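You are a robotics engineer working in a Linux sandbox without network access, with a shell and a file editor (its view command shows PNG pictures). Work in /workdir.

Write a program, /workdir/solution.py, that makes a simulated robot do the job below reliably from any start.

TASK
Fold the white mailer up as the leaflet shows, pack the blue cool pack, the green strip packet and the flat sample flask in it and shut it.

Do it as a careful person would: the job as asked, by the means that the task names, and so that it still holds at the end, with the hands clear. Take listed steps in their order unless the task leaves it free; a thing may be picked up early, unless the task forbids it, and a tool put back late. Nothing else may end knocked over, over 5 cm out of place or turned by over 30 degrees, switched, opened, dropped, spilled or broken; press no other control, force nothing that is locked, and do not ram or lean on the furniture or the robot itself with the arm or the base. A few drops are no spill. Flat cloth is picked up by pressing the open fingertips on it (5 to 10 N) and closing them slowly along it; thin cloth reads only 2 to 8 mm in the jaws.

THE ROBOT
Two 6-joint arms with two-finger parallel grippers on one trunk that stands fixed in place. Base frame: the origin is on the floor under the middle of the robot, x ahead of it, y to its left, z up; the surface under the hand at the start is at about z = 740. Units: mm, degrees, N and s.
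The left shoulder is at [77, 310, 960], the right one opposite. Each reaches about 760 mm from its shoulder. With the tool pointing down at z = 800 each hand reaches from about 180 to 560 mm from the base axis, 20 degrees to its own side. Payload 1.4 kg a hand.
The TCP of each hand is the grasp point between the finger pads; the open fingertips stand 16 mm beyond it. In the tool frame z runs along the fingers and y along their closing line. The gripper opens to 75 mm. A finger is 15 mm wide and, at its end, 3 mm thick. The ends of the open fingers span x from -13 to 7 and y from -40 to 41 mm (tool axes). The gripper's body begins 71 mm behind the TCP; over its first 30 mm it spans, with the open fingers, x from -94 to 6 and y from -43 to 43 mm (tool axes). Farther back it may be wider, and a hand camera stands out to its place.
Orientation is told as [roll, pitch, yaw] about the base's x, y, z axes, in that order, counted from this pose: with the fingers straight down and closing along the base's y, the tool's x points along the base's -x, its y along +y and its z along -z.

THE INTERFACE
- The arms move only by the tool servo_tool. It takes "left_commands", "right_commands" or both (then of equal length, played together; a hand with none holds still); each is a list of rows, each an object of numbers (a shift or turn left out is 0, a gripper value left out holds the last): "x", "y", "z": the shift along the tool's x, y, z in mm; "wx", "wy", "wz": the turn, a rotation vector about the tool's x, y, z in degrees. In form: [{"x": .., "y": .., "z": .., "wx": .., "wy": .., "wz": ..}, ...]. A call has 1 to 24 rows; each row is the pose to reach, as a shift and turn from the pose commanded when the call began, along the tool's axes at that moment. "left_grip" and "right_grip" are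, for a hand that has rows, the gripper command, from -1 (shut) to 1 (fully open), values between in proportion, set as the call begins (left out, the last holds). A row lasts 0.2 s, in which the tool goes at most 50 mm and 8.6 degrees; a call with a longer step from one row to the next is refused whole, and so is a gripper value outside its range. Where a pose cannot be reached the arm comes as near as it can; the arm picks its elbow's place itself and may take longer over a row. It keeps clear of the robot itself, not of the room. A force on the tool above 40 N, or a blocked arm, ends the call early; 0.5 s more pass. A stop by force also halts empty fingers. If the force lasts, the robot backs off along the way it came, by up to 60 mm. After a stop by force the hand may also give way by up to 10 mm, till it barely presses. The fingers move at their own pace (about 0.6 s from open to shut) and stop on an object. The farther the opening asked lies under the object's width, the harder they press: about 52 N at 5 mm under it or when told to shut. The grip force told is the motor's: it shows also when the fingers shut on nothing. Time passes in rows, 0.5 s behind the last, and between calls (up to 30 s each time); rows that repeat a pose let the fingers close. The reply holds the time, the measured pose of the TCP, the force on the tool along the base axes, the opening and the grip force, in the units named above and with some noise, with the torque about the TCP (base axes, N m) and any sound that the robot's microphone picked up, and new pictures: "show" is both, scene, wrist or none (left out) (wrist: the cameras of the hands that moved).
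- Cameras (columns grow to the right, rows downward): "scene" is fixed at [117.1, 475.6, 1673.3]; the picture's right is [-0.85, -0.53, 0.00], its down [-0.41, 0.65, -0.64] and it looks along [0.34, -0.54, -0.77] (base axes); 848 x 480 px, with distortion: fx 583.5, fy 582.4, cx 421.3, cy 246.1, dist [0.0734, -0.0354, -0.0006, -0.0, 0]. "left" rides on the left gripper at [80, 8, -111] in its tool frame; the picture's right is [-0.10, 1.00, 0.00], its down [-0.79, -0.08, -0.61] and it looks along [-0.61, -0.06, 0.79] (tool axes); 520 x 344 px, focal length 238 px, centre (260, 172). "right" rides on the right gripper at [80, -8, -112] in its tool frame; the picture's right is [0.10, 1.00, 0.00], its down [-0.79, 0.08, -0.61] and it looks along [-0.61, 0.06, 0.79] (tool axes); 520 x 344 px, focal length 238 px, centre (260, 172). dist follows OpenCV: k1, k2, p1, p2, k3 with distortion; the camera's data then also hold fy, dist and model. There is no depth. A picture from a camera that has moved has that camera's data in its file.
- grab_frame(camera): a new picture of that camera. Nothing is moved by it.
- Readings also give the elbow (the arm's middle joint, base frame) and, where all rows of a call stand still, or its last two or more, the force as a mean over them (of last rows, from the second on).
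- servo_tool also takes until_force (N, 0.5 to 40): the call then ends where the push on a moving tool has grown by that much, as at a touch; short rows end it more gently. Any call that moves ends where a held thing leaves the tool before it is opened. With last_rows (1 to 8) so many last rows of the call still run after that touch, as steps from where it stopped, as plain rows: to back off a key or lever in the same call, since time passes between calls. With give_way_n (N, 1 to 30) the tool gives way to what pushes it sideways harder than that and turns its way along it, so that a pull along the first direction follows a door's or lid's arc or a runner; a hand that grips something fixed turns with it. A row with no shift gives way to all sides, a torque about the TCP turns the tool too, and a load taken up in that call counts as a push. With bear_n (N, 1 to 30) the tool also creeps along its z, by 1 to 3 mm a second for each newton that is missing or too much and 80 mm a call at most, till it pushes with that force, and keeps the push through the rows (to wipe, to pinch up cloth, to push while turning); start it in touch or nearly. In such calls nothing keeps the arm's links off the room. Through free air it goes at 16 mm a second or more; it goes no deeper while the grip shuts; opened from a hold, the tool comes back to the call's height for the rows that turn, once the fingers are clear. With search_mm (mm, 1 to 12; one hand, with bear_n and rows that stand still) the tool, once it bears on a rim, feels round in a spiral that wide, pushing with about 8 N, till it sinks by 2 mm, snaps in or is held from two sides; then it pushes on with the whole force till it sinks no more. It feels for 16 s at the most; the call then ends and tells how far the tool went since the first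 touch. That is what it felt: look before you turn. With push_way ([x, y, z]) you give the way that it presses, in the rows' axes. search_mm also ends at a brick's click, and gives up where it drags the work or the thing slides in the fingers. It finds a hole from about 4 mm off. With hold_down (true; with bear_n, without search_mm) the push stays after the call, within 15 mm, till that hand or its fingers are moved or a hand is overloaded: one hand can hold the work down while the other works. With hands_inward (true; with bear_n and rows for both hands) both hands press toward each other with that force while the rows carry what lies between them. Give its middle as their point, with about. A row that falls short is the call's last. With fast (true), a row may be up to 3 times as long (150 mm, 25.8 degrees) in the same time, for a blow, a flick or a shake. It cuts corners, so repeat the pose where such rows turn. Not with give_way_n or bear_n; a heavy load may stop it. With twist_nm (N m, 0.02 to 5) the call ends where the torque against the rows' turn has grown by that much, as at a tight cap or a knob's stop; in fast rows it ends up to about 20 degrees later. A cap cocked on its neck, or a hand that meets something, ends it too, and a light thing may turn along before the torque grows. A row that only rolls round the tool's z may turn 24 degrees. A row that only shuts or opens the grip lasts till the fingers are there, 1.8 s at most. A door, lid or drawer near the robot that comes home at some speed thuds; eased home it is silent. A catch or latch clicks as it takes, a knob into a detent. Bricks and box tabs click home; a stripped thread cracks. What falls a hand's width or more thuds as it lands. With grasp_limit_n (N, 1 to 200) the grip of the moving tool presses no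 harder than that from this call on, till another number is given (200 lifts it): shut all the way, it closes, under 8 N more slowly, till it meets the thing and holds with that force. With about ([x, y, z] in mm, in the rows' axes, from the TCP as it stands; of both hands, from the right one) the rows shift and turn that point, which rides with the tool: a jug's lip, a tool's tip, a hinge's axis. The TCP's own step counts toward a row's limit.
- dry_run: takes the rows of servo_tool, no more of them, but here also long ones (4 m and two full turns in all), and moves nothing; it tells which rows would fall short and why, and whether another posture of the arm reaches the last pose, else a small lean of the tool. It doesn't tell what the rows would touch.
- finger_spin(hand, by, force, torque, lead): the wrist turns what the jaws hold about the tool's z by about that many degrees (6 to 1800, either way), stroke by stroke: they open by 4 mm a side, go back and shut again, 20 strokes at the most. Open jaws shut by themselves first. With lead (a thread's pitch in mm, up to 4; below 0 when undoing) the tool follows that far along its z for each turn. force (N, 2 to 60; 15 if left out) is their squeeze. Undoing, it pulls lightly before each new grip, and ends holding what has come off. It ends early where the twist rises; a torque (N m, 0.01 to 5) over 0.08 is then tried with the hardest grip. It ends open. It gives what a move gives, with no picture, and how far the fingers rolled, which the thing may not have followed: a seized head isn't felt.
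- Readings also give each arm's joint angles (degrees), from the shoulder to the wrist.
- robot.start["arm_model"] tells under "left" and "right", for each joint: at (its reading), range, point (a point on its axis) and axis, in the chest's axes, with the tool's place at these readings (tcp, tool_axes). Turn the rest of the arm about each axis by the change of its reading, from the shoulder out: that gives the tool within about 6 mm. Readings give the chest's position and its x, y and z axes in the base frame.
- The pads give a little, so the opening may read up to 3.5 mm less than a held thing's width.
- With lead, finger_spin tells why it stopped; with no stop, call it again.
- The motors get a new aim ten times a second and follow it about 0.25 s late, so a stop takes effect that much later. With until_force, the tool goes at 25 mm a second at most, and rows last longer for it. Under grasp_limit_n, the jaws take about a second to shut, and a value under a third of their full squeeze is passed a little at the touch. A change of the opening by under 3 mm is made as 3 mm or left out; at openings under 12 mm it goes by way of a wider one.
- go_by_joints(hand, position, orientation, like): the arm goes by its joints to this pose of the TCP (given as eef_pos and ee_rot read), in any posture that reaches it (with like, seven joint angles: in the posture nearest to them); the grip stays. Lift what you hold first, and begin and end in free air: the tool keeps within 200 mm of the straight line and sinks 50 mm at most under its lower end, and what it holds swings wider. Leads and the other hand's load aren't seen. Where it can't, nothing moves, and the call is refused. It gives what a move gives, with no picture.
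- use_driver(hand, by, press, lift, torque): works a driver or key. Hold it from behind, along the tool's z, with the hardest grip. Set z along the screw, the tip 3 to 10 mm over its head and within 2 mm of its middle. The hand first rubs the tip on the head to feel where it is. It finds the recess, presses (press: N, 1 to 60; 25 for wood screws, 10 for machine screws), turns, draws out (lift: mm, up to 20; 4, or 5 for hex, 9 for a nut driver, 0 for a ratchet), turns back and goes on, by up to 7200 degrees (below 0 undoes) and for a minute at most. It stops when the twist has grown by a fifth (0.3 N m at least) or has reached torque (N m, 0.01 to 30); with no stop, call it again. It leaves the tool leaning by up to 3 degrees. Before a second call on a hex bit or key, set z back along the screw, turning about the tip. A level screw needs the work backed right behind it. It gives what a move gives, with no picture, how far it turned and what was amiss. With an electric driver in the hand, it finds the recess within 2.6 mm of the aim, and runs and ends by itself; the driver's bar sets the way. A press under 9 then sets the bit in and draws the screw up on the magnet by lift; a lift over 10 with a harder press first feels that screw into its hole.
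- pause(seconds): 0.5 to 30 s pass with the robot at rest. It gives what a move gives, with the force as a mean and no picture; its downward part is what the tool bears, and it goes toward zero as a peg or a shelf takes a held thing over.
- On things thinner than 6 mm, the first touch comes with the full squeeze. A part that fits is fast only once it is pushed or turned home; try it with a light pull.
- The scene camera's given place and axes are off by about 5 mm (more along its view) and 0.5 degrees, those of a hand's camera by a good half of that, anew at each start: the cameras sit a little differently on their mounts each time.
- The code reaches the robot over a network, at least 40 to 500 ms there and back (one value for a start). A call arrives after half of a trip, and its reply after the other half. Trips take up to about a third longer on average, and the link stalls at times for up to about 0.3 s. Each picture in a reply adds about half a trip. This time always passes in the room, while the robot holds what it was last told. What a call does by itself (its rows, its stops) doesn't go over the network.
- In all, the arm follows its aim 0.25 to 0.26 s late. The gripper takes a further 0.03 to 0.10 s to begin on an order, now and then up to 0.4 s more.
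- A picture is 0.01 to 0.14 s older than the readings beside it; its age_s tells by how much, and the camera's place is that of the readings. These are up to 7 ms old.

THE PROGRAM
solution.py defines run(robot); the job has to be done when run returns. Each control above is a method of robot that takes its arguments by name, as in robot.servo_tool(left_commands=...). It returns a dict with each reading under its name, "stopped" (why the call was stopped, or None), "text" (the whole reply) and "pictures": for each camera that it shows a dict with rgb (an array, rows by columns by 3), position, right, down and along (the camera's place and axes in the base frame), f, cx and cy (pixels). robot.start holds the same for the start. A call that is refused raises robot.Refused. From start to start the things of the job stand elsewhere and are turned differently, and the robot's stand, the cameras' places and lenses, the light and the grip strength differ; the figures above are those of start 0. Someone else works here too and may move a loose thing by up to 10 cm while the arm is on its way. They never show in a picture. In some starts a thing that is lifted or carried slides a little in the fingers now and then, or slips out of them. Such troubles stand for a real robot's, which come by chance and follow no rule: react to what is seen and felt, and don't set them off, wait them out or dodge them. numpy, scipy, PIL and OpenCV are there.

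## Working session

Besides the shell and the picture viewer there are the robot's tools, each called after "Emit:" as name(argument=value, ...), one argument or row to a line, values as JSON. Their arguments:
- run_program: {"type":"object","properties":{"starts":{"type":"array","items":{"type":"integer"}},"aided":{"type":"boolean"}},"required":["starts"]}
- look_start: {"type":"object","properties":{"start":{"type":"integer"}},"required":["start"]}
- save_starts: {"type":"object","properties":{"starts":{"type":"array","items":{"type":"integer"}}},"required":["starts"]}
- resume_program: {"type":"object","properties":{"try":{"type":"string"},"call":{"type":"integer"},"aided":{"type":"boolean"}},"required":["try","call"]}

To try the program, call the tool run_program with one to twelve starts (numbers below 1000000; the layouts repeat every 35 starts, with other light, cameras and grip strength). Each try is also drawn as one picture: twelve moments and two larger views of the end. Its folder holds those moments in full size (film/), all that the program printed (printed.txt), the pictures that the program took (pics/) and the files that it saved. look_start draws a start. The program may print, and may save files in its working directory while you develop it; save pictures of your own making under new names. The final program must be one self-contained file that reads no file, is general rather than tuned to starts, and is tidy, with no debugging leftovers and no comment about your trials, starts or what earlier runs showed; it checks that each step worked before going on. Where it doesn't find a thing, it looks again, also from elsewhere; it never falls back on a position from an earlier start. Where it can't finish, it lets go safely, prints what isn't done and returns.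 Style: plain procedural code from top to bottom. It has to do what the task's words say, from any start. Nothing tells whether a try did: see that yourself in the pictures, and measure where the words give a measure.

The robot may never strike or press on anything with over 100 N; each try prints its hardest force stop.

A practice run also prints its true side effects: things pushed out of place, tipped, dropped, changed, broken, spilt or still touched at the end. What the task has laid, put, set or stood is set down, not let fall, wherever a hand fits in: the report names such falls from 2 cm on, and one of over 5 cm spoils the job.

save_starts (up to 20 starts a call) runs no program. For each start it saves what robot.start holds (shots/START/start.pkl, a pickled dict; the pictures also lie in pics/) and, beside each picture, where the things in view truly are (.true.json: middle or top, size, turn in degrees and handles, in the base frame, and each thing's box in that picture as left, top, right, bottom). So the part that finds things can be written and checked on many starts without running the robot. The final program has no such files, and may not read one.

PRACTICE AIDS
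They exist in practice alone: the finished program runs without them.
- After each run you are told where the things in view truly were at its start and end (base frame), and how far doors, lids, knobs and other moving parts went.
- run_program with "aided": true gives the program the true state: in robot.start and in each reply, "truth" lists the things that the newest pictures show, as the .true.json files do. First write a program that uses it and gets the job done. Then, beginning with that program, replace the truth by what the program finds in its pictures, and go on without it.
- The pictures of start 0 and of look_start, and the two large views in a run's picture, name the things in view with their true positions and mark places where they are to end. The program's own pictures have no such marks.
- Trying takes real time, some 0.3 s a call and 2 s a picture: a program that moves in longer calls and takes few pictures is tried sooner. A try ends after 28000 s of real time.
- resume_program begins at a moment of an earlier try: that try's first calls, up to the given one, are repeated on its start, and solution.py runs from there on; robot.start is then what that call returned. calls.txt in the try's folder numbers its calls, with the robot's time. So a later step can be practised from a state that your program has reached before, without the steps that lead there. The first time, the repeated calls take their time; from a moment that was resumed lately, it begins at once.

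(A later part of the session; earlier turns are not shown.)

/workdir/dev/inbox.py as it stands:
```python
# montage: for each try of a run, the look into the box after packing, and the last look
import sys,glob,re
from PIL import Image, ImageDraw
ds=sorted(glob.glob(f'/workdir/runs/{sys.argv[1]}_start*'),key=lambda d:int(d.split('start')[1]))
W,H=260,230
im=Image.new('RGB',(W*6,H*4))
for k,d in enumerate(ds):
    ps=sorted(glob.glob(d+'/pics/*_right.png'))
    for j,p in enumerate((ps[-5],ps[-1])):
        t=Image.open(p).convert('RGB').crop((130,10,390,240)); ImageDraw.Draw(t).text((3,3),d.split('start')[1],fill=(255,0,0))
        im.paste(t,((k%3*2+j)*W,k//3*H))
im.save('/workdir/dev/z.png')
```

Emit:
run_program(
  starts=[294002,412234,792897,849604,608947,964830,890984,745351,180943,427450,283847,700033],
)

```text
start 294002: the program ran to its end; ended at 638 s after 440 calls; force stops 0; side effects: none; picture: runs/078_start294002/film.png
truly, at the start (base frame, mm): white mailer middle [455.0, 37.0, 741.0], turned 80.0 degrees; blue cool pack middle [306.0, 298.0, 748.0], turned -115.0 degrees; white mailer inside top [451.0, 37.0, 743.0], turned 80.0 degrees; green strip packet middle [602.0, 346.0, 748.0], turned -111.0 degrees; flat sample flask middle [416.0, -283.0, 750.0], turned -128.0 degrees; white mailer left lid wing middle [269.0, -41.0, 741.0], turned to 0.0 degrees (shut 90.0, open 0.0); white mailer left back ear middle [351.0, -65.0, 741.0], turned to 0.0 degrees (shut 90.0, open 0.0); white mailer right lid wing middle [309.0, 176.0, 741.0], turned to 0.0 degrees (shut 90.0, open 0.0); white mailer lid middle [289.0, 67.0, 741.0], turned to -0.0 degrees (shut 90.0, open 0.0); white mailer right back ear middle [394.0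, 169.0, 741.0], turned to 0.0 degrees (shut 90.0, open 0.0); white mailer back wall middle [371.0, 52.0, 741.0], turned to -0.0 degrees (shut 90.0, open 0.0); white mailer tuck flap middle [210.0, 82.0, 741.0], turned to -0.0 degrees (shut 90.0, open 0.0); white mailer left outer wall middle [432.0, -91.0, 741.0], turned to -0.0 degrees (shut 90.0, open 0.0); white mailer left wall top middle [425.0, -126.0, 741.0], turned to 0.0 degrees (shut 90.0, open 0.0); white mailer left inner wall middle [419.0, -159.0, 741.0], turned to 0.0 degrees (shut 90.0, open 0.0); white mailer right wall top middle [485.0, 199.0, 741.0], turned to 0.0 degrees (shut 90.0, open 0.0)
truly, at the end (base frame, mm): white mailer left wall top middle [394.0, 104.0, 805.0], turned to 88.0 degrees (shut 90.0, open 0.0); white mailer right wall top middle [403.0, -86.0, 805.0], turned to 88.7 degrees (shut 90.0, open 0.0); white mailer left lid wing middle [396.0, 94.0, 779.0], turned to 95.1 degrees (shut 90.0, open 0.0); white mailer left outer wall middle [394.0, 108.0, 773.0], turned to 89.6 degrees (shut 90.0, open 0.0); white mailer left inner wall middle [394.0, 100.0, 774.0], turned to 91.4 degrees (shut 90.0, open 0.0); white mailer right lid wing middle [404.0, -76.0, 779.0], turned to 94.0 degrees (shut 90.0, open 0.0); white mailer lid middle [399.0, 9.0, 802.0], turned to 91.4 degrees (shut 90.0, open 0.0); white mailer right outer wall middle [403.0, -89.0, 773.0], turned to 89.6 degrees (shut 90.0, open 0.0); white mailer right inner wall middle [403.0, -82.0, 774.0], turned to 90.6 degrees (shut 90.0, open 0.0); white mailer front wall middle [344.0, 7.0, 773.0], turned to 89.2 degrees (shut 90.0, open 0.0); white mailer tuck flap middle [347.0, 7.0, 772.0], turned to 88.2 degrees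 (shut 90.0, open 0.0); white mailer back wall middle [452.0, 12.0, 773.0], turned to 91.1 degrees (shut 90.0, open 0.0); leaflet middle [781.0, 48.0, 873.0], turned -84.0 degrees
truly, parts that move: white mailer left lid wing turns from 90 (shut) to 0 (open) degrees: 0 at the start, 0 to 172 on the way, 95.1 at the end; white mailer left back ear turns from 90 (shut) to 0 (open) degrees: 0 at the start, -9 to 171.2 on the way, 89.5 at the end; white mailer right lid wing turns from 90 (shut) to 0 (open) degrees: 0 at the start, 0 to 172 on the way, 94 at the end; white mailer lid turns from 90 (shut) to 0 (open) degrees: -0 at the start, -8.1 to 91.4 on the way, 91.4 at the end; white mailer right back ear turns from 90 (shut) to 0 (open) degrees: 0 at the start, -1 to 172 on the way, 89.5 at the end; white mailer back wall turns from 90 (shut) to 0 (open) degrees: -0 at the start, -0.2 to 140.4 on the way, 91.1 at the end; white mailer tuck flap turns from 90 (shut) to 0 (open) degrees: -0 at the start, -1.3 to 118.6 on the way, 88.2 at the end; white mailer left outer wall turns from 90 (shut) to 0 (open) degrees: -0 at the start, -0 to 91.3 on the way, 89.6 at the end
The mailer is folded, packed and shut.

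start 412234: the program ran to its end; ended at 596 s after 441 calls; force stops 0; side effects: none; picture: runs/078_start412234/film.png
truly, at the start (base frame, mm): white mailer middle [394.0, 80.0, 741.0], turned -132.0 degrees; blue cool pack middle [296.0, 416.0, 748.0], turned -9.0 degrees; white mailer inside top [397.0, 78.0, 743.0], turned -132.0 degrees; green strip packet middle [520.0, 350.0, 748.0], turned -56.0 degrees; flat sample flask middle [484.0, -298.0, 750.0], turned 97.0 degrees; white mailer right wall top middle [283.0, -42.0, 741.0], turned to 0.0 degrees (shut 90.0, open 0.0); white mailer right inner wall middle [260.0, -67.0, 741.0], turned to 0.0 degrees (shut 90.0, open 0.0); white mailer right outer wall middle [307.0, -16.0, 741.0], turned to -0.0 degrees (shut 90.0, open 0.0); white mailer right front ear middle [252.0, 49.0, 741.0], turned to -0.0 degrees (shut 90.0, open 0.0); white mailer right back ear middle [377.0, -64.0, 741.0], turned to 0.0 degrees (shut 90.0, open 0.0); white mailer left front ear middle [412.0, 225.0, 741.0], turned to -0.0 degrees (shut 90.0, open 0.0); white mailer front wall middle [331.0, 138.0, 741.0], turned to 0.0 degrees (shut 90.0, open 0.0); white mailer right lid wing middle [446.0, -115.0, 741.0], turned to 0.0 degrees (shut 90.0, open 0.0); white mailer left outer wall middle [481.0, 177.0, 741.0], turned to -0.0 degrees (shut 90.0, open 0.0); white mailer left wall top middle [505.0, 203.0, 741.0], turned to 0.0 degrees (shut 90.0, open 0.0); white mailer back wall middle [458.0, 23.0, 741.0], turned to -0.0 degrees (shut 90.0, open 0.0)
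truly, at the end (base frame, mm): white mailer left wall top middle [392.0, 109.0, 805.0], turned to 85.6 degrees (shut 90.0, open 0.0); white mailer right wall top middle [400.0, -81.0, 805.0], turned to 88.3 degrees (shut 90.0, open 0.0); white mailer left lid wing middle [394.0, 100.0, 779.0], turned to 93.6 degrees (shut 90.0, open 0.0); white mailer left outer wall middle [392.0, 113.0, 773.0], turned to 89.6 degrees (shut 90.0, open 0.0); white mailer left inner wall middle [392.0, 105.0, 774.0], turned to 93.7 degrees (shut 90.0, open 0.0); white mailer lid middle [396.0, 14.0, 802.0], turned to 91.4 degrees (shut 90.0, open 0.0); white mailer right lid wing middle [401.0, -71.0, 779.0], turned to 93.9 degrees (shut 90.0, open 0.0); white mailer right outer wall middle [400.0, -84.0, 773.0], turned to 89.6 degrees (shut 90.0, open 0.0); white mailer right inner wall middle [400.0, -77.0, 774.0], turned to 91.0 degrees (shut 90.0, open 0.0); white mailer front wall middle [342.0, 12.0, 773.0], turned to 89.2 degrees (shut 90.0, open 0.0); white mailer tuck flap middle [345.0, 12.0, 772.0], turned to 88.2 degrees (shut 90.0, open 0.0); white mailer back wall middle [449.0, 16.0, 773.0], turned to 91.2 degrees (shut 90.0, open 0.0); leaflet middle [781.0, -80.0, 873.0], turned -90.0 degrees
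truly, parts that move: white mailer right wall top turns from 90 (shut) to 0 (open) degrees: 0 at the start, -0.1 to 99.1 on the way, 88.3 at the end; white mailer right inner wall turns from 90 (shut) to 0 (open) degrees: 0 at the start, 0 to 108.5 on the way, 91 at the end; white mailer right outer wall turns from 90 (shut) to 0 (open) degrees: -0 at the start, -0.1 to 90.4 on the way, 89.6 at the end; white mailer right front ear turns from 90 (shut) to 0 (open) degrees: -0 at the start, -20.8 to 172 on the way, 89.5 at the end; white mailer right back ear turns from 90 (shut) to 0 (open) degrees: 0 at the start, -1.1 to 172 on the way, 89.5 at the end; white mailer left front ear turns from 90 (shut) to 0 (open) degrees: -0 at the start, -20.8 to 172 on the way, 89.5 at the end; white mailer front wall turns from 90 (shut) to 0 (open) degrees: 0 at the start, 0 to 145.5 on the way, 89.2 at the end; white mailer right lid wing turns from 90 (shut) to 0 (open) degrees: 0 at the start, 0 to 172 on the way, 93.9 at the end
The mailer is folded, packed and shut.

start 792897: the program ran to its end; ended at 606 s after 448 calls; force stops 0; side effects: none; picture: runs/078_start792897/film.png
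truly, at the start (base frame, mm): white mailer middle [515.0, -50.0, 741.0], turned 97.0 degrees; blue cool pack middle [448.0, 238.0, 748.0], turned 82.0 degrees; white mailer inside top [511.0, -51.0, 743.0], turned 97.0 degrees; green strip packet middle [761.0, 259.0, 748.0], turned -21.0 degrees; flat sample flask middle [605.0, -370.0, 750.0], turned -60.0 degrees; white mailer tuck flap middle [268.0, -82.0, 741.0], turned to -0.0 degrees (shut 90.0, open 0.0); white mailer left lid wing middle [361.0, -181.0, 741.0], turned to 0.0 degrees (shut 90.0, open 0.0); white mailer lid middle [347.0, -72.0, 741.0], turned to -0.0 degrees (shut 90.0, open 0.0); white mailer back wall middle [430.0, -61.0, 741.0], turned to -0.0 degrees (shut 90.0, open 0.0); white mailer left back ear middle [447.0, -179.0, 741.0], turned to 0.0 degrees (shut 90.0, open 0.0); white mailer right lid wing middle [333.0, 38.0, 741.0], turned to 0.0 degrees (shut 90.0, open 0.0); white mailer right back ear middle [417.0, 57.0, 741.0], turned to 0.0 degrees (shut 90.0, open 0.0); white mailer left outer wall middle [532.0, -179.0, 741.0], turned to -0.0 degrees (shut 90.0, open 0.0); white mailer left wall top middle [536.0, -214.0, 741.0], turned to 0.0 degrees (shut 90.0, open 0.0); white mailer left inner wall middle [541.0, -248.0, 741.0], turned to 0.0 degrees (shut 90.0, open 0.0); white mailer right outer wall middle [499.0, 79.0, 741.0], turned to -0.0 degrees (shut 90.0, open 0.0)
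truly, at the end (base frame, mm): white mailer left wall top middle [388.0, 107.0, 804.0], turned to 92.7 degrees (shut 90.0, open 0.0); white mailer right wall top middle [399.0, -83.0, 805.0], turned to 89.6 degrees (shut 90.0, open 0.0); white mailer left lid wing middle [390.0, 97.0, 779.0], turned to 94.9 degrees (shut 90.0, open 0.0); white mailer left outer wall middle [388.0, 110.0, 773.0], turned to 89.6 degrees (shut 90.0, open 0.0); white mailer left inner wall middle [388.0, 103.0, 773.0], turned to 86.6 degrees (shut 90.0, open 0.0); white mailer right lid wing middle [399.0, -74.0, 779.0], turned to 93.8 degrees (shut 90.0, open 0.0); white mailer right outer wall middle [399.0, -87.0, 773.0], turned to 89.6 degrees (shut 90.0, open 0.0); white mailer right inner wall middle [399.0, -80.0, 774.0], turned to 89.7 degrees (shut 90.0, open 0.0); white mailer lid middle [394.0, 12.0, 802.0], turned to 91.3 degrees (shut 90.0, open 0.0); white mailer front wall middle [339.0, 8.0, 773.0], turned to 89.2 degrees (shut 90.0, open 0.0); white mailer tuck flap middle [342.0, 9.0, 772.0], turned to 88.3 degrees (shut 90.0, open 0.0); white mailer back wall middle [447.0, 15.0, 773.0], turned to 91.2 degrees (shut 90.0, open 0.0)
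truly, parts that move: white mailer tuck flap turns from 90 (shut) to 0 (open) degrees: -0 at the start, -2.8 to 117 on the way, 88.3 at the end; white mailer left lid wing turns from 90 (shut) to 0 (open) degrees: 0 at the start, -0.1 to 172 on the way, 94.9 at the end; white mailer lid turns from 90 (shut) to 0 (open) degrees: -0 at the start, -7.5 to 91.4 on the way, 91.3 at the end; white mailer back wall turns from 90 (shut) to 0 (open) degrees: -0 at the start, -0.2 to 140.8 on the way, 91.2 at the end; white mailer left back ear turns from 90 (shut) to 0 (open) degrees: 0 at the start, -9.8 to 170.2 on the way, 89.7 at the end; white mailer right lid wing turns from 90 (shut) to 0 (open) degrees: 0 at the start, 0 to 172 on the way, 93.8 at the end; white mailer right back ear turns from 90 (shut) to 0 (open) degrees: 0 at the start, -1 to 171.3 on the way, 89.5 at the end; white mailer left outer wall turns from 90 (shut) to 0 (open) degrees: -0 at the start, -0 to 91.1 on the way, 89.6 at the end
The mailer is folded, packed and shut.

start 849604: the program ran to its end; ended at 558 s after 413 calls; force stops 0; side effects: none; picture: runs/078_start849604/film.png
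truly, at the start (base frame, mm): white mailer middle [438.0, 51.0, 741.0], turned -99.0 degrees; blue cool pack middle [451.0, 452.0, 748.0], turned 69.0 degrees; white mailer inside top [442.0, 51.0, 743.0], turned -99.0 degrees; green strip packet middle [591.0, 350.0, 748.0], turned 177.0 degrees; flat sample flask middle [603.0, -181.0, 750.0], turned -144.0 degrees; white mailer left inner wall middle [471.0, 248.0, 741.0], turned to 0.0 degrees (shut 90.0, open 0.0); white mailer left front ear middle [375.0, 182.0, 741.0], turned to -0.0 degrees (shut 90.0, open 0.0); white mailer left wall top middle [465.0, 214.0, 741.0], turned to 0.0 degrees (shut 90.0, open 0.0); white mailer left outer wall middle [459.0, 180.0, 741.0], turned to -0.0 degrees (shut 90.0, open 0.0); white mailer right front ear middle [335.0, -52.0, 741.0], turned to -0.0 degrees (shut 90.0, open 0.0); white mailer front wall middle [354.0, 65.0, 741.0], turned to 0.0 degrees (shut 90.0, open 0.0); white mailer right outer wall middle [417.0, -77.0, 741.0], turned to -0.0 degrees (shut 90.0, open 0.0); white mailer right wall top middle [411.0, -111.0, 741.0], turned to 0.0 degrees (shut 90.0, open 0.0); white mailer right inner wall middle [405.0, -145.0, 741.0], turned to 0.0 degrees (shut 90.0, open 0.0); white mailer left back ear middle [540.0, 155.0, 741.0], turned to 0.0 degrees (shut 90.0, open 0.0); white mailer right back ear middle [501.0, -80.0, 741.0], turned to 0.0 degrees (shut 90.0, open 0.0)
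truly, at the end (base frame, mm): white mailer right wall top middle [385.0, -83.0, 805.0], turned to 88.2 degrees (shut 90.0, open 0.0); white mailer left wall top middle [371.0, 107.0, 805.0], turned to 90.2 degrees (shut 90.0, open 0.0); white mailer right lid wing middle [385.0, -73.0, 779.0], turned to 94.5 degrees (shut 90.0, open 0.0); white mailer right outer wall middle [385.0, -86.0, 773.0], turned to 89.6 degrees (shut 90.0, open 0.0); white mailer right inner wall middle [385.0, -79.0, 774.0], turned to 91.1 degrees (shut 90.0, open 0.0); white mailer left lid wing middle [373.0, 98.0, 779.0], turned to 93.6 degrees (shut 90.0, open 0.0); white mailer left outer wall middle [371.0, 110.0, 773.0], turned to 89.6 degrees (shut 90.0, open 0.0); white mailer left inner wall middle [372.0, 103.0, 774.0], turned to 89.1 degrees (shut 90.0, open 0.0); white mailer lid middle [379.0, 12.0, 802.0], turned to 91.4 degrees (shut 90.0, open 0.0); white mailer front wall middle [324.0, 8.0, 773.0], turned to 89.2 degrees (shut 90.0, open 0.0); white mailer tuck flap middle [327.0, 8.0, 772.0], turned to 88.2 degrees (shut 90.0, open 0.0); white mailer back wall middle [431.0, 16.0, 773.0], turned to 91.1 degrees (shut 90.0, open 0.0)
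truly, parts that move: white mailer left inner wall turns from 90 (shut) to 0 (open) degrees: 0 at the start, 0 to 109.5 on the way, 89.1 at the end; white mailer left front ear turns from 90 (shut) to 0 (open) degrees: -0 at the start, -22.1 to 172 on the way, 89.5 at the end; white mailer left wall top turns from 90 (shut) to 0 (open) degrees: 0 at the start, -0.1 to 97.4 on the way, 90.2 at the end; white mailer left outer wall turns from 90 (shut) to 0 (open) degrees: -0 at the start, -0 to 90.9 on the way, 89.6 at the end; white mailer right front ear turns from 90 (shut) to 0 (open) degrees: -0 at the start, -22.1 to 172 on the way, 89.5 at the end; white mailer front wall turns from 90 (shut) to 0 (open) degrees: 0 at the start, 0 to 145.9 on the way, 89.2 at the end; white mailer right outer wall turns from 90 (shut) to 0 (open) degrees: -0 at the start, -0.1 to 90.4 on the way, 89.6 at the end; white mailer right wall top turns from 90 (shut) to 0 (open) degrees: 0 at the start, -0.1 to 98.5 on the way, 88.2 at the end
The mailer is folded, packed and shut.

start 608947: the program ran to its end; ended at 718 s after 411 calls; force stops 0; side effects: none; picture: runs/078_start608947/film.png
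truly, at the start (base frame, mm): white mailer middle [425.0, 38.0, 741.0], turned -82.0 degrees; blue cool pack middle [463.0, 330.0, 748.0], turned -112.0 degrees; white mailer inside top [429.0, 38.0, 743.0], turned -82.0 degrees; green strip packet middle [657.0, 262.0, 748.0], turned -84.0 degrees; flat sample flask middle [520.0, -272.0, 750.0], turned -148.0 degrees; white mailer right front ear middle [359.0, -92.0, 741.0], turned to -0.0 degrees (shut 90.0, open 0.0); white mailer front wall middle [341.0, 25.0, 741.0], turned to 0.0 degrees (shut 90.0, open 0.0); white mailer right outer wall middle [444.0, -91.0, 741.0], turned to -0.0 degrees (shut 90.0, open 0.0); white mailer left inner wall middle [396.0, 235.0, 741.0], turned to 0.0 degrees (shut 90.0, open 0.0); white mailer left wall top middle [401.0, 201.0, 741.0], turned to 0.0 degrees (shut 90.0, open 0.0); white mailer right wall top middle [449.0, -125.0, 741.0], turned to 0.0 degrees (shut 90.0, open 0.0); white mailer left front ear middle [325.0, 143.0, 741.0], turned to -0.0 degrees (shut 90.0, open 0.0); white mailer left outer wall middle [406.0, 166.0, 741.0], turned to -0.0 degrees (shut 90.0, open 0.0); white mailer right inner wall middle [454.0, -159.0, 741.0], turned to 0.0 degrees (shut 90.0, open 0.0); white mailer right back ear middle [526.0, -68.0, 741.0], turned to 0.0 degrees (shut 90.0, open 0.0); white mailer left back ear middle [491.0, 167.0, 741.0], turned to 0.0 degrees (shut 90.0, open 0.0)
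truly, at the end (base frame, mm): white mailer left wall top middle [387.0, 91.0, 805.0], turned to 88.7 degrees (shut 90.0, open 0.0); white mailer right wall top middle [390.0, -99.0, 805.0], turned to 87.4 degrees (shut 90.0, open 0.0); white mailer left lid wing middle [388.0, 82.0, 779.0], turned to 92.9 degrees (shut 90.0, open 0.0); white mailer left outer wall middle [386.0, 94.0, 773.0], turned to 89.6 degrees (shut 90.0, open 0.0); white mailer left inner wall middle [387.0, 87.0, 774.0], turned to 90.6 degrees (shut 90.0, open 0.0); white mailer right lid wing middle [391.0, -90.0, 779.0], turned to 93.2 degrees (shut 90.0, open 0.0); white mailer right outer wall middle [390.0, -103.0, 773.0], turned to 89.6 degrees (shut 90.0, open 0.0); white mailer right inner wall middle [390.0, -96.0, 774.0], turned to 91.9 degrees (shut 90.0, open 0.0); white mailer lid middle [389.0, -4.0, 802.0], turned to 91.3 degrees (shut 90.0, open 0.0); white mailer front wall middle [334.0, -5.0, 773.0], turned to 89.2 degrees (shut 90.0, open 0.0); white mailer tuck flap middle [337.0, -5.0, 772.0], turned to 88.3 degrees (shut 90.0, open 0.0); white mailer back wall middle [442.0, -3.0, 773.0], turned to 91.2 degrees (shut 90.0, open 0.0)
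truly, parts that move: white mailer right front ear turns from 90 (shut) to 0 (open) degrees: -0 at the start, -20.5 to 172 on the way, 89.5 at the end; white mailer front wall turns from 90 (shut) to 0 (open) degrees: 0 at the start, 0 to 145.4 on the way, 89.2 at the end; white mailer right outer wall turns from 90 (shut) to 0 (open) degrees: -0 at the start, -0 to 90.4 on the way, 89.6 at the end; white mailer left inner wall turns from 90 (shut) to 0 (open) degrees: 0 at the start, 0 to 110.2 on the way, 90.6 at the end; white mailer left wall top turns from 90 (shut) to 0 (open) degrees: 0 at the start, -0.2 to 96.8 on the way, 88.7 at the end; white mailer right wall top turns from 90 (shut) to 0 (open) degrees: 0 at the start, 0 to 98.1 on the way, 87.4 at the end; white mailer left front ear turns from 90 (shut) to 0 (open) degrees: -0 at the start, -20.5 to 172 on the way, 89.5 at the end; white mailer left outer wall turns from 90 (shut) to 0 (open) degrees: -0 at the start, -0 to 91.2 on the way, 89.6 at the end
The mailer is folded, packed and shut.

start 964830: the program ran to its end; ended at 683 s after 446 calls; force stops 0; side effects: none; picture: runs/078_start964830/film.png
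truly, at the start (base frame, mm): white mailer middle [500.0, -54.0, 741.0], turned 174.0 degrees; blue cool pack middle [402.0, 226.0, 748.0], turned 175.0 degrees; white mailer inside top [500.0, -58.0, 743.0], turned 174.0 degrees; green strip packet middle [549.0, 171.0, 748.0], turned -155.0 degrees; flat sample flask middle [662.0, -361.0, 750.0], turned -101.0 degrees; white mailer right lid wing middle [373.0, -211.0, 741.0], turned to 0.0 degrees (shut 90.0, open 0.0); white mailer right back ear middle [373.0, -125.0, 741.0], turned to 0.0 degrees (shut 90.0, open 0.0); white mailer lid middle [483.0, -222.0, 741.0], turned to -0.0 degrees (shut 90.0, open 0.0); white mailer back wall middle [491.0, -139.0, 741.0], turned to -0.0 degrees (shut 90.0, open 0.0); white mailer tuck flap middle [475.0, -302.0, 741.0], turned to -0.0 degrees (shut 90.0, open 0.0); white mailer right outer wall middle [371.0, -40.0, 741.0], turned to -0.0 degrees (shut 90.0, open 0.0); white mailer right front ear middle [391.0, 42.0, 741.0], turned to -0.0 degrees (shut 90.0, open 0.0); white mailer right wall top middle [336.0, -37.0, 741.0], turned to -0.0 degrees (shut 90.0, open 0.0); white mailer right inner wall middle [302.0, -33.0, 741.0], turned to -0.0 degrees (shut 90.0, open 0.0); white mailer left lid wing middle [592.0, -234.0, 741.0], turned to 0.0 degrees (shut 90.0, open 0.0); white mailer left back ear middle [610.0, -150.0, 741.0], turned to 0.0 degrees (shut 90.0, open 0.0)
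truly, at the end (base frame, mm): white mailer left wall top middle [378.0, 104.0, 804.0], turned to 92.2 degrees (shut 90.0, open 0.0); white mailer right wall top middle [392.0, -86.0, 805.0], turned to 89.0 degrees (shut 90.0, open 0.0); white mailer left lid wing middle [380.0, 94.0, 779.0], turned to 93.9 degrees (shut 90.0, open 0.0); white mailer left outer wall middle [378.0, 107.0, 773.0], turned to 89.6 degrees (shut 90.0, open 0.0); white mailer left inner wall middle [378.0, 100.0, 773.0], turned to 87.1 degrees (shut 90.0, open 0.0); white mailer right lid wing middle [393.0, -76.0, 779.0], turned to 95.3 degrees (shut 90.0, open 0.0); white mailer right outer wall middle [393.0, -90.0, 773.0], turned to 89.6 degrees (shut 90.0, open 0.0); white mailer right inner wall middle [392.0, -82.0, 774.0], turned to 90.4 degrees (shut 90.0, open 0.0); white mailer lid middle [385.0, 9.0, 802.0], turned to 91.4 degrees (shut 90.0, open 0.0); white mailer front wall middle [331.0, 5.0, 773.0], turned to 89.2 degrees (shut 90.0, open 0.0); white mailer tuck flap middle [334.0, 5.0, 772.0], turned to 88.2 degrees (shut 90.0, open 0.0); white mailer back wall middle [438.0, 13.0, 773.0], turned to 91.2 degrees (shut 90.0, open 0.0)
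truly, parts that move: white mailer right lid wing turns from 90 (shut) to 0 (open) degrees: 0 at the start, 0 to 172 on the way, 95.3 at the end; white mailer right back ear turns from 90 (shut) to 0 (open) degrees: 0 at the start, -1.1 to 170.8 on the way, 89.5 at the end; white mailer lid turns from 90 (shut) to 0 (open) degrees: -0 at the start, -6.9 to 91.4 on the way, 91.4 at the end; white mailer back wall turns from 90 (shut) to 0 (open) degrees: -0 at the start, -0.2 to 140.4 on the way, 91.2 at the end; white mailer tuck flap turns from 90 (shut) to 0 (open) degrees: -0 at the start, -1.3 to 120.1 on the way, 88.2 at the end; white mailer right outer wall turns from 90 (shut) to 0 (open) degrees: -0 at the start, -0.1 to 90.5 on the way, 89.6 at the end; white mailer right front ear turns from 90 (shut) to 0 (open) degrees: -0 at the start, -20 to 172 on the way, 89.5 at the end; white mailer right wall top turns from 90 (shut) to 0 (open) degrees: -0 at the start, -0.1 to 98 on the way, 89 at the end
The mailer is folded, packed and shut.

start 890984: the program ran to its end; ended at 579 s after 416 calls; force stops 0; side effects: none; picture: runs/078_start890984/film.png
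truly, at the start (base frame, mm): white mailer middle [311.0, 34.0, 741.0], turned -89.0 degrees; blue cool pack middle [307.0, 365.0, 748.0], turned 22.0 degrees; white mailer inside top [315.0, 34.0, 743.0], turned -89.0 degrees; green strip packet middle [428.0, 276.0, 748.0], turned 46.0 degrees; flat sample flask middle [335.0, -309.0, 750.0], turned 4.0 degrees; white mailer right front ear middle [230.0, -87.0, 741.0], turned to -0.0 degrees (shut 90.0, open 0.0); white mailer right outer wall middle [314.0, -96.0, 741.0], turned to -0.0 degrees (shut 90.0, open 0.0); white mailer right wall top middle [315.0, -131.0, 741.0], turned to 0.0 degrees (shut 90.0, open 0.0); white mailer front wall middle [226.0, 31.0, 741.0], turned to 0.0 degrees (shut 90.0, open 0.0); white mailer right inner wall middle [316.0, -166.0, 741.0], turned to 0.0 degrees (shut 90.0, open 0.0); white mailer left wall top middle [307.0, 198.0, 741.0], turned to 0.0 degrees (shut 90.0, open 0.0); white mailer right back ear middle [398.0, -83.0, 741.0], turned to 0.0 degrees (shut 90.0, open 0.0); white mailer left outer wall middle [308.0, 164.0, 741.0], turned to -0.0 degrees (shut 90.0, open 0.0); white mailer left inner wall middle [306.0, 233.0, 741.0], turned to 0.0 degrees (shut 90.0, open 0.0); white mailer left front ear middle [224.0, 150.0, 741.0], turned to -0.0 degrees (shut 90.0, open 0.0); white mailer back wall middle [397.0, 36.0, 741.0], turned to -0.0 degrees (shut 90.0, open 0.0)
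truly, at the end (base frame, mm): white mailer left wall top middle [377.0, 111.0, 805.0], turned to 88.2 degrees (shut 90.0, open 0.0); white mailer right wall top middle [389.0, -79.0, 805.0], turned to 89.1 degrees (shut 90.0, open 0.0); white mailer left lid wing middle [379.0, 101.0, 779.0], turned to 95.3 degrees (shut 90.0, open 0.0); white mailer left outer wall middle [377.0, 114.0, 773.0], turned to 89.6 degrees (shut 90.0, open 0.0); white mailer left inner wall middle [378.0, 107.0, 774.0], turned to 91.2 degrees (shut 90.0, open 0.0); white mailer right lid wing middle [389.0, -69.0, 779.0], turned to 95.3 degrees (shut 90.0, open 0.0); white mailer right outer wall middle [389.0, -82.0, 773.0], turned to 89.6 degrees (shut 90.0, open 0.0); white mailer right inner wall middle [388.0, -75.0, 774.0], turned to 90.3 degrees (shut 90.0, open 0.0); white mailer lid middle [383.0, 16.0, 802.0], turned to 91.4 degrees (shut 90.0, open 0.0); white mailer front wall middle [329.0, 13.0, 773.0], turned to 89.2 degrees (shut 90.0, open 0.0); white mailer tuck flap middle [332.0, 13.0, 772.0], turned to 88.2 degrees (shut 90.0, open 0.0); white mailer back wall middle [436.0, 19.0, 773.0], turned to 91.1 degrees (shut 90.0, open 0.0); leaflet middle [759.0, -30.0, 873.0], turned -91.0 degrees
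truly, parts that move: white mailer right front ear turns from 90 (shut) to 0 (open) degrees: -0 at the start, -22 to 172 on the way, 89.5 at the end; white mailer right outer wall turns from 90 (shut) to 0 (open) degrees: -0 at the start, -0 to 90.4 on the way, 89.6 at the end; white mailer right wall top turns from 90 (shut) to 0 (open) degrees: 0 at the start, -0.2 to 98.8 on the way, 89.1 at the end; white mailer front wall turns from 90 (shut) to 0 (open) degrees: 0 at the start, 0 to 145.9 on the way, 89.2 at the end; white mailer right inner wall turns from 90 (shut) to 0 (open) degrees: 0 at the start, 0 to 108 on the way, 90.3 at the end; white mailer left wall top turns from 90 (shut) to 0 (open) degrees: 0 at the start, -0.1 to 97.3 on the way, 88.2 at the end; white mailer right back ear turns from 90 (shut) to 0 (open) degrees: 0 at the start, -1 to 170.9 on the way, 89.5 at the end; white mailer left outer wall turns from 90 (shut) to 0 (open) degrees: -0 at the start, -0 to 91 on the way, 89.6 at the end
The mailer is folded, packed and shut.

start 745351: the program ran to its end; ended at 694 s after 451 calls; force stops 1, the hardest at 40 N; side effects: none; picture: runs/078_start745351/film.png
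truly, at the start (base frame, mm): white mailer middle [311.0, -5.0, 741.0], turned 144.0 degrees; blue cool pack middle [285.0, 477.0, 748.0], turned 79.0 degrees; white mailer inside top [309.0, -8.0, 743.0], turned 144.0 degrees; green strip packet middle [481.0, 416.0, 748.0], turned -172.0 degrees; flat sample flask middle [396.0, -304.0, 750.0], turned -10.0 degrees; white mailer back wall middle [261.0, -74.0, 741.0], turned to -0.0 degrees (shut 90.0, open 0.0); white mailer lid middle [212.0, -142.0, 741.0], turned to -0.0 degrees (shut 90.0, open 0.0); white mailer right back ear middle [166.0, -3.0, 741.0], turned to 0.0 degrees (shut 90.0, open 0.0); white mailer left back ear middle [358.0, -143.0, 741.0], turned to 0.0 degrees (shut 90.0, open 0.0); white mailer right outer wall middle [206.0, 71.0, 741.0], turned to -0.0 degrees (shut 90.0, open 0.0); white mailer left lid wing middle [301.0, -207.0, 741.0], turned to 0.0 degrees (shut 90.0, open 0.0); white mailer left outer wall middle [416.0, -82.0, 741.0], turned to -0.0 degrees (shut 90.0, open 0.0); white mailer front wall middle [362.0, 64.0, 741.0], turned to 0.0 degrees (shut 90.0, open 0.0); white mailer tuck flap middle [164.0, -207.0, 741.0], turned to -0.0 degrees (shut 90.0, open 0.0); white mailer right wall top middle [178.0, 92.0, 741.0], turned to -0.0 degrees (shut 90.0, open 0.0); white mailer left wall top middle [445.0, -102.0, 741.0], turned to 0.0 degrees (shut 90.0, open 0.0)
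truly, at the end (base frame, mm): white mailer left wall top middle [390.0, 104.0, 805.0], turned to 90.0 degrees (shut 90.0, open 0.0); white mailer right wall top middle [394.0, -86.0, 805.0], turned to 89.1 degrees (shut 90.0, open 0.0); white mailer left lid wing middle [392.0, 94.0, 779.0], turned to 95.6 degrees (shut 90.0, open 0.0); white mailer left outer wall middle [390.0, 108.0, 773.0], turned to 89.6 degrees (shut 90.0, open 0.0); white mailer left inner wall middle [390.0, 101.0, 774.0], turned to 89.4 degrees (shut 90.0, open 0.0); white mailer right lid wing middle [395.0, -76.0, 779.0], turned to 95.3 degrees (shut 90.0, open 0.0); white mailer right outer wall middle [394.0, -89.0, 773.0], turned to 89.6 degrees (shut 90.0, open 0.0); white mailer right inner wall middle [393.0, -82.0, 774.0], turned to 90.2 degrees (shut 90.0, open 0.0); white mailer lid middle [392.0, 9.0, 802.0], turned to 91.4 degrees (shut 90.0, open 0.0); white mailer front wall middle [338.0, 8.0, 773.0], turned to 89.3 degrees (shut 90.0, open 0.0); white mailer tuck flap middle [341.0, 8.0, 772.0], turned to 88.2 degrees (shut 90.0, open 0.0); white mailer back wall middle [445.0, 10.0, 773.0], turned to 91.1 degrees (shut 90.0, open 0.0); leaflet middle [758.0, 97.0, 873.0], turned -80.0 degrees
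truly, parts that move: white mailer back wall turns from 90 (shut) to 0 (open) degrees: -0 at the start, -0.2 to 141.4 on the way, 91.1 at the end; white mailer lid turns from 90 (shut) to 0 (open) degrees: -0 at the start, -8.6 to 91.4 on the way, 91.4 at the end; white mailer right back ear turns from 90 (shut) to 0 (open) degrees: 0 at the start, -1 to 172 on the way, 89.5 at the end; white mailer left back ear turns from 90 (shut) to 0 (open) degrees: 0 at the start, -11 to 171.3 on the way, 89.5 at the end; white mailer right outer wall turns from 90 (shut) to 0 (open) degrees: -0 at the start, -0 to 90.6 on the way, 89.6 at the end; white mailer left lid wing turns from 90 (shut) to 0 (open) degrees: 0 at the start, -1.4 to 172 on the way, 95.6 at the end; white mailer left outer wall turns from 90 (shut) to 0 (open) degrees: -0 at the start, -0.1 to 91.2 on the way, 89.6 at the end; white mailer front wall turns from 90 (shut) to 0 (open) degrees: 0 at the start, 0 to 145.8 on the way, 89.3 at the end
Could not pack the cool pack: stopped in row 6 (left hand): the held thing left the tool; the commanded pose is now the measured one
The mailer is folded, packed and shut.

start 180943: the program ran to its end; ended at 583 s after 408 calls; force stops 0; side effects: none; picture: runs/078_start180943/film.png
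truly, at the start (base frame, mm): white mailer middle [405.0, 18.0, 741.0], turned -80.0 degrees; blue cool pack middle [535.0, 317.0, 748.0], turned 147.0 degrees; white mailer inside top [408.0, 19.0, 743.0], turned -80.0 degrees; green strip packet middle [355.0, 341.0, 748.0], turned 129.0 degrees; flat sample flask middle [568.0, -223.0, 750.0], turned -14.0 degrees; white mailer right front ear middle [341.0, -113.0, 741.0], turned to -0.0 degrees (shut 90.0, open 0.0); white mailer front wall middle [320.0, 4.0, 741.0], turned to 0.0 degrees (shut 90.0, open 0.0); white mailer right outer wall middle [426.0, -110.0, 741.0], turned to -0.0 degrees (shut 90.0, open 0.0); white mailer right wall top middle [432.0, -145.0, 741.0], turned to 0.0 degrees (shut 90.0, open 0.0); white mailer right inner wall middle [438.0, -178.0, 741.0], turned to 0.0 degrees (shut 90.0, open 0.0); white mailer right back ear middle [507.0, -85.0, 741.0], turned to 0.0 degrees (shut 90.0, open 0.0); white mailer back wall middle [489.0, 32.0, 741.0], turned to -0.0 degrees (shut 90.0, open 0.0); white mailer left front ear middle [302.0, 121.0, 741.0], turned to -0.0 degrees (shut 90.0, open 0.0); white mailer left outer wall middle [383.0, 146.0, 741.0], turned to -0.0 degrees (shut 90.0, open 0.0); white mailer right lid wing middle [590.0, -62.0, 741.0], turned to 0.0 degrees (shut 90.0, open 0.0); white mailer left wall top middle [377.0, 181.0, 741.0], turned to 0.0 degrees (shut 90.0, open 0.0)
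truly, at the end (base frame, mm): white mailer left wall top middle [376.0, 112.0, 805.0], turned to 85.3 degrees (shut 90.0, open 0.0); white mailer right wall top middle [394.0, -77.0, 805.0], turned to 89.3 degrees (shut 90.0, open 0.0); white mailer left lid wing middle [378.0, 102.0, 779.0], turned to 95.1 degrees (shut 90.0, open 0.0); white mailer left outer wall middle [376.0, 116.0, 773.0], turned to 89.6 degrees (shut 90.0, open 0.0); white mailer left inner wall middle [376.0, 109.0, 774.0], turned to 94.1 degrees (shut 90.0, open 0.0); white mailer right lid wing middle [394.0, -67.0, 779.0], turned to 93.7 degrees (shut 90.0, open 0.0); white mailer right outer wall middle [394.0, -80.0, 773.0], turned to 89.6 degrees (shut 90.0, open 0.0); white mailer right inner wall middle [393.0, -73.0, 774.0], turned to 90.0 degrees (shut 90.0, open 0.0); white mailer lid middle [385.0, 18.0, 802.0], turned to 91.3 degrees (shut 90.0, open 0.0); white mailer front wall middle [331.0, 13.0, 773.0], turned to 89.2 degrees (shut 90.0, open 0.0); white mailer tuck flap middle [334.0, 13.0, 772.0], turned to 88.3 degrees (shut 90.0, open 0.0); white mailer back wall middle [438.0, 23.0, 773.0], turned to 91.2 degrees (shut 90.0, open 0.0)
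truly, parts that move: white mailer right front ear turns from 90 (shut) to 0 (open) degrees: -0 at the start, -21.3 to 172 on the way, 89.5 at the end; white mailer front wall turns from 90 (shut) to 0 (open) degrees: 0 at the start, 0 to 145.7 on the way, 89.2 at the end; white mailer right outer wall turns from 90 (shut) to 0 (open) degrees: -0 at the start, -0 to 90.4 on the way, 89.6 at the end; white mailer right wall top turns from 90 (shut) to 0 (open) degrees: 0 at the start, -0.1 to 98.1 on the way, 89.3 at the end; white mailer right inner wall turns from 90 (shut) to 0 (open) degrees: 0 at the start, 0 to 111.5 on the way, 90 at the end; white mailer right back ear turns from 90 (shut) to 0 (open) degrees: 0 at the start, -1 to 172 on the way, 89.5 at the end; white mailer back wall turns from 90 (shut) to 0 (open) degrees: -0 at the start, -0.2 to 141 on the way, 91.2 at the end; white mailer left front ear turns from 90 (shut) to 0 (open) degrees: -0 at the start, -21.3 to 172 on the way, 89.5 at the end
The mailer is folded, packed and shut.

start 427450: the program ran to its end; ended at 594 s after 421 calls; force stops 0; side effects: none; picture: runs/078_start427450/film.png
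truly, at the start (base frame, mm): white mailer middle [442.0, -31.0, 741.0], turned -125.0 degrees; blue cool pack middle [461.0, 384.0, 748.0], turned 123.0 degrees; white mailer inside top [445.0, -33.0, 743.0], turned -125.0 degrees; green strip packet middle [673.0, 236.0, 748.0], turned -112.0 degrees; flat sample flask middle [520.0, -358.0, 750.0], turned -56.0 degrees; white mailer right front ear middle [305.0, -81.0, 741.0], turned to -0.0 degrees (shut 90.0, open 0.0); white mailer right outer wall middle [368.0, -138.0, 741.0], turned to -0.0 degrees (shut 90.0, open 0.0); white mailer right wall top middle [348.0, -167.0, 741.0], turned to 0.0 degrees (shut 90.0, open 0.0); white mailer right inner wall middle [328.0, -195.0, 741.0], turned to 0.0 degrees (shut 90.0, open 0.0); white mailer front wall middle [372.0, 17.0, 741.0], turned to 0.0 degrees (shut 90.0, open 0.0); white mailer right back ear middle [443.0, -177.0, 741.0], turned to 0.0 degrees (shut 90.0, open 0.0); white mailer back wall middle [512.0, -80.0, 741.0], turned to -0.0 degrees (shut 90.0, open 0.0); white mailer right lid wing middle [518.0, -218.0, 741.0], turned to 0.0 degrees (shut 90.0, open 0.0); white mailer left front ear middle [440.0, 114.0, 741.0], turned to -0.0 degrees (shut 90.0, open 0.0); white mailer left outer wall middle [516.0, 76.0, 741.0], turned to -0.0 degrees (shut 90.0, open 0.0); white mailer lid middle [581.0, -128.0, 741.0], turned to -0.0 degrees (shut 90.0, open 0.0)
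truly, at the end (base frame, mm): white mailer left wall top middle [388.0, 100.0, 804.0], turned to 91.9 degrees (shut 90.0, open 0.0); white mailer right wall top middle [391.0, -91.0, 805.0], turned to 89.2 degrees (shut 90.0, open 0.0); white mailer left lid wing middle [389.0, 90.0, 779.0], turned to 93.9 degrees (shut 90.0, open 0.0); white mailer right lid wing middle [392.0, -80.0, 779.0], turned to 96.4 degrees (shut 90.0, open 0.0); white mailer left outer wall middle [388.0, 103.0, 773.0], turned to 89.6 degrees (shut 90.0, open 0.0); white mailer right outer wall middle [391.0, -94.0, 773.0], turned to 89.6 degrees (shut 90.0, open 0.0); white mailer left inner wall middle [388.0, 96.0, 773.0], turned to 87.4 degrees (shut 90.0, open 0.0); white mailer right inner wall middle [391.0, -87.0, 774.0], turned to 90.1 degrees (shut 90.0, open 0.0); white mailer lid middle [390.0, 5.0, 802.0], turned to 91.4 degrees (shut 90.0, open 0.0); white mailer front wall middle [335.0, 4.0, 773.0], turned to 89.3 degrees (shut 90.0, open 0.0); white mailer tuck flap middle [338.0, 4.0, 772.0], turned to 88.2 degrees (shut 90.0, open 0.0); white mailer back wall middle [443.0, 5.0, 773.0], turned to 91.1 degrees (shut 90.0, open 0.0)
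truly, parts that move: white mailer right front ear turns from 90 (shut) to 0 (open) degrees: -0 at the start, -19.8 to 172 on the way, 89.5 at the end; white mailer right outer wall turns from 90 (shut) to 0 (open) degrees: -0 at the start, -0 to 90.4 on the way, 89.6 at the end; white mailer right wall top turns from 90 (shut) to 0 (open) degrees: 0 at the start, -0.2 to 98 on the way, 89.2 at the end; white mailer right inner wall turns from 90 (shut) to 0 (open) degrees: 0 at the start, 0 to 109.6 on the way, 90.1 at the end; white mailer front wall turns from 90 (shut) to 0 (open) degrees: 0 at the start, 0 to 145.1 on the way, 89.3 at the end; white mailer right back ear turns from 90 (shut) to 0 (open) degrees: 0 at the start, -1.1 to 172 on the way, 89.5 at the end; white mailer back wall turns from 90 (shut) to 0 (open) degrees: -0 at the start, -0.2 to 139.9 on the way, 91.1 at the end; white mailer right lid wing turns from 90 (shut) to 0 (open) degrees: 0 at the start, 0 to 172 on the way, 96.4 at the end
The mailer is folded, packed and shut.

start 283847: the program ran to its end; ended at 593 s after 423 calls; force stops 0; side effects: none; picture: runs/078_start283847/film.png
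truly, at the start (base frame, mm): white mailer middle [366.0, -64.0, 741.0], turned -49.0 degrees; blue cool pack middle [511.0, 259.0, 748.0], turned 53.0 degrees; white mailer inside top [369.0, -61.0, 743.0], turned -49.0 degrees; green strip packet middle [377.0, 331.0, 748.0], turned 178.0 degrees; flat sample flask middle [344.0, -275.0, 750.0], turned -24.0 degrees; white mailer left lid wing middle [420.0, 131.0, 741.0], turned to 0.0 degrees (shut 90.0, open 0.0); white mailer left back ear middle [350.0, 81.0, 741.0], turned to 0.0 degrees (shut 90.0, open 0.0); white mailer front wall middle [302.0, -120.0, 741.0], turned to 0.0 degrees (shut 90.0, open 0.0); white mailer left wall top middle [257.0, 60.0, 741.0], turned to -0.0 degrees (shut 90.0, open 0.0); white mailer left inner wall middle [234.0, 85.0, 741.0], turned to 0.0 degrees (shut 90.0, open 0.0); white mailer left front ear middle [224.0, -30.0, 741.0], turned to -0.0 degrees (shut 90.0, open 0.0); white mailer left outer wall middle [280.0, 34.0, 741.0], turned to -0.0 degrees (shut 90.0, open 0.0); white mailer right front ear middle [382.0, -208.0, 741.0], turned to -0.0 degrees (shut 90.0, open 0.0); white mailer lid middle [493.0, 48.0, 741.0], turned to -0.0 degrees (shut 90.0, open 0.0); white mailer right outer wall middle [452.0, -161.0, 741.0], turned to -0.0 degrees (shut 90.0, open 0.0); white mailer back wall middle [430.0, -7.0, 741.0], turned to -0.0 degrees (shut 90.0, open 0.0)
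truly, at the end (base frame, mm): white mailer right wall top middle [385.0, -99.0, 805.0], turned to 90.0 degrees (shut 90.0, open 0.0); white mailer left wall top middle [379.0, 92.0, 804.0], turned to 92.7 degrees (shut 90.0, open 0.0); white mailer right lid wing middle [386.0, -89.0, 779.0], turned to 93.8 degrees (shut 90.0, open 0.0); white mailer left lid wing middle [380.0, 82.0, 779.0], turned to 94.8 degrees (shut 90.0, open 0.0); white mailer right outer wall middle [385.0, -102.0, 773.0], turned to 89.6 degrees (shut 90.0, open 0.0); white mailer right inner wall middle [385.0, -95.0, 774.0], turned to 89.3 degrees (shut 90.0, open 0.0); white mailer left outer wall middle [379.0, 95.0, 773.0], turned to 89.6 degrees (shut 90.0, open 0.0); white mailer left inner wall middle [379.0, 88.0, 773.0], turned to 86.7 degrees (shut 90.0, open 0.0); white mailer lid middle [382.0, -4.0, 802.0], turned to 91.3 degrees (shut 90.0, open 0.0); white mailer front wall middle [328.0, -5.0, 773.0], turned to 89.2 degrees (shut 90.0, open 0.0); white mailer tuck flap middle [331.0, -5.0, 772.0], turned to 88.3 degrees (shut 90.0, open 0.0); white mailer back wall middle [435.0, -2.0, 773.0], turned to 91.2 degrees (shut 90.0, open 0.0)
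truly, parts that move: white mailer left lid wing turns from 90 (shut) to 0 (open) degrees: 0 at the start, -0.1 to 172 on the way, 94.8 at the end; white mailer left back ear turns from 90 (shut) to 0 (open) degrees: 0 at the start, -8.9 to 169.1 on the way, 89.8 at the end; white mailer front wall turns from 90 (shut) to 0 (open) degrees: 0 at the start, 0 to 145.2 on the way, 89.2 at the end; white mailer left wall top turns from 90 (shut) to 0 (open) degrees: -0 at the start, -0 to 98 on the way, 92.7 at the end; white mailer left inner wall turns from 90 (shut) to 0 (open) degrees: 0 at the start, 0 to 109.6 on the way, 86.7 at the end; white mailer left front ear turns from 90 (shut) to 0 (open) degrees: -0 at the start, -20 to 172 on the way, 89.5 at the end; white mailer left outer wall turns from 90 (shut) to 0 (open) degrees: -0 at the start, -0 to 91 on the way, 89.6 at the end; white mailer right front ear turns from 90 (shut) to 0 (open) degrees: -0 at the start, -20 to 172 on the way, 89.5 at the end
The mailer is folded, packed and shut.

start 700033: the program ran to its end; ended at 571 s after 421 calls; force stops 0; side effects: none; picture: runs/078_start700033/film.png
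truly, at the start (base frame, mm): white mailer middle [326.0, 113.0, 741.0], turned -108.0 degrees; blue cool pack middle [261.0, 358.0, 748.0], turned 136.0 degrees; white mailer inside top [330.0, 111.0, 743.0], turned -108.0 degrees; green strip packet middle [494.0, 306.0, 748.0], turned 57.0 degrees; flat sample flask middle [412.0, -165.0, 750.0], turned 56.0 degrees; white mailer right outer wall middle [285.0, -11.0, 741.0], turned to -0.0 degrees (shut 90.0, open 0.0); white mailer right wall top middle [274.0, -44.0, 741.0], turned to 0.0 degrees (shut 90.0, open 0.0); white mailer right front ear middle [209.0, 26.0, 741.0], turned to -0.0 degrees (shut 90.0, open 0.0); white mailer right inner wall middle [263.0, -76.0, 741.0], turned to 0.0 degrees (shut 90.0, open 0.0); white mailer right back ear middle [368.0, -26.0, 741.0], turned to 0.0 degrees (shut 90.0, open 0.0); white mailer front wall middle [245.0, 139.0, 741.0], turned to 0.0 degrees (shut 90.0, open 0.0); white mailer back wall middle [407.0, 86.0, 741.0], turned to -0.0 degrees (shut 90.0, open 0.0); white mailer left front ear middle [283.0, 252.0, 741.0], turned to -0.0 degrees (shut 90.0, open 0.0); white mailer right lid wing middle [452.0, -45.0, 741.0], turned to 0.0 degrees (shut 90.0, open 0.0); white mailer left wall top middle [377.0, 269.0, 741.0], turned to 0.0 degrees (shut 90.0, open 0.0); white mailer left outer wall middle [366.0, 236.0, 741.0], turned to -0.0 degrees (shut 90.0, open 0.0)
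truly, at the end (base frame, mm): white mailer left wall top middle [374.0, 98.0, 805.0], turned to 88.2 degrees (shut 90.0, open 0.0); white mailer right wall top middle [378.0, -93.0, 805.0], turned to 88.5 degrees (shut 90.0, open 0.0); white mailer left lid wing middle [375.0, 87.0, 779.0], turned to 94.9 degrees (shut 90.0, open 0.0); white mailer right lid wing middle [379.0, -83.0, 779.0], turned to 95.0 degrees (shut 90.0, open 0.0); white mailer right outer wall middle [378.0, -96.0, 773.0], turned to 89.6 degrees (shut 90.0, open 0.0); white mailer left outer wall middle [374.0, 101.0, 773.0], turned to 89.6 degrees (shut 90.0, open 0.0); white mailer right inner wall middle [378.0, -89.0, 774.0], turned to 90.9 degrees (shut 90.0, open 0.0); white mailer left inner wall middle [374.0, 94.0, 774.0], turned to 91.1 degrees (shut 90.0, open 0.0); white mailer lid middle [376.0, 2.0, 802.0], turned to 91.4 degrees (shut 90.0, open 0.0); white mailer front wall middle [322.0, 1.0, 773.0], turned to 89.2 degrees (shut 90.0, open 0.0); white mailer tuck flap middle [325.0, 1.0, 772.0], turned to 88.2 degrees (shut 90.0, open 0.0); white mailer back wall middle [429.0, 4.0, 773.0], turned to 91.2 degrees (shut 90.0, open 0.0); leaflet middle [708.0, 129.0, 873.0], turned -86.0 degrees
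truly, parts that move: white mailer right outer wall turns from 90 (shut) to 0 (open) degrees: -0 at the start, -0 to 90.4 on the way, 89.6 at the end; white mailer right wall top turns from 90 (shut) to 0 (open) degrees: 0 at the start, -0.1 to 99.1 on the way, 88.5 at the end; white mailer right front ear turns from 90 (shut) to 0 (open) degrees: -0 at the start, -23.4 to 172 on the way, 89.5 at the end; white mailer right inner wall turns from 90 (shut) to 0 (open) degrees: 0 at the start, 0 to 110.4 on the way, 90.9 at the end; white mailer right back ear turns from 90 (shut) to 0 (open) degrees: 0 at the start, -1 to 172 on the way, 89.5 at the end; white mailer front wall turns from 90 (shut) to 0 (open) degrees: 0 at the start, 0 to 146.4 on the way, 89.2 at the end; white mailer back wall turns from 90 (shut) to 0 (open) degrees: -0 at the start, -0.3 to 141.3 on the way, 91.2 at the end; white mailer left front ear turns from 90 (shut) to 0 (open) degrees: -0 at the start, -23.4 to 172 on the way, 89.5 at the end
The mailer is folded, packed and shut.
```

```bash
cd /workdir/dev; cmp main_078.py ../solution.py && echo same; python inbox.py 078; ls -la z.png; wc ../solution.py
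```

```text
same
-rw-r--r-- 1 agent agent 1948941 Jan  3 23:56 z.png
 1693 10394 76890 ../solution.py
```

```bash
cd /workdir; grep -n -i -E "open\(|truth|imwrite|pickle|\.save|debug|trial|start [0-9]" solution.py; python -c "import ast;ast.parse(open('solution.py').read());print('ok')"; grep -n "^import\|^from" solution.py
```

```text
1621:def stands_open():
1627:    if S.folds["flap"] and not stands_open():
1632:    if stands_open():
1643:    if stands_open() or S.folds["lid"] < 80:
ok
2:import re
3:from collections import namedtuple
4:from types import SimpleNamespace
6:import cv2
7:import numpy as np
8:from scipy.optimize import minimize
9:from scipy.spatial.transform import Rotation
```

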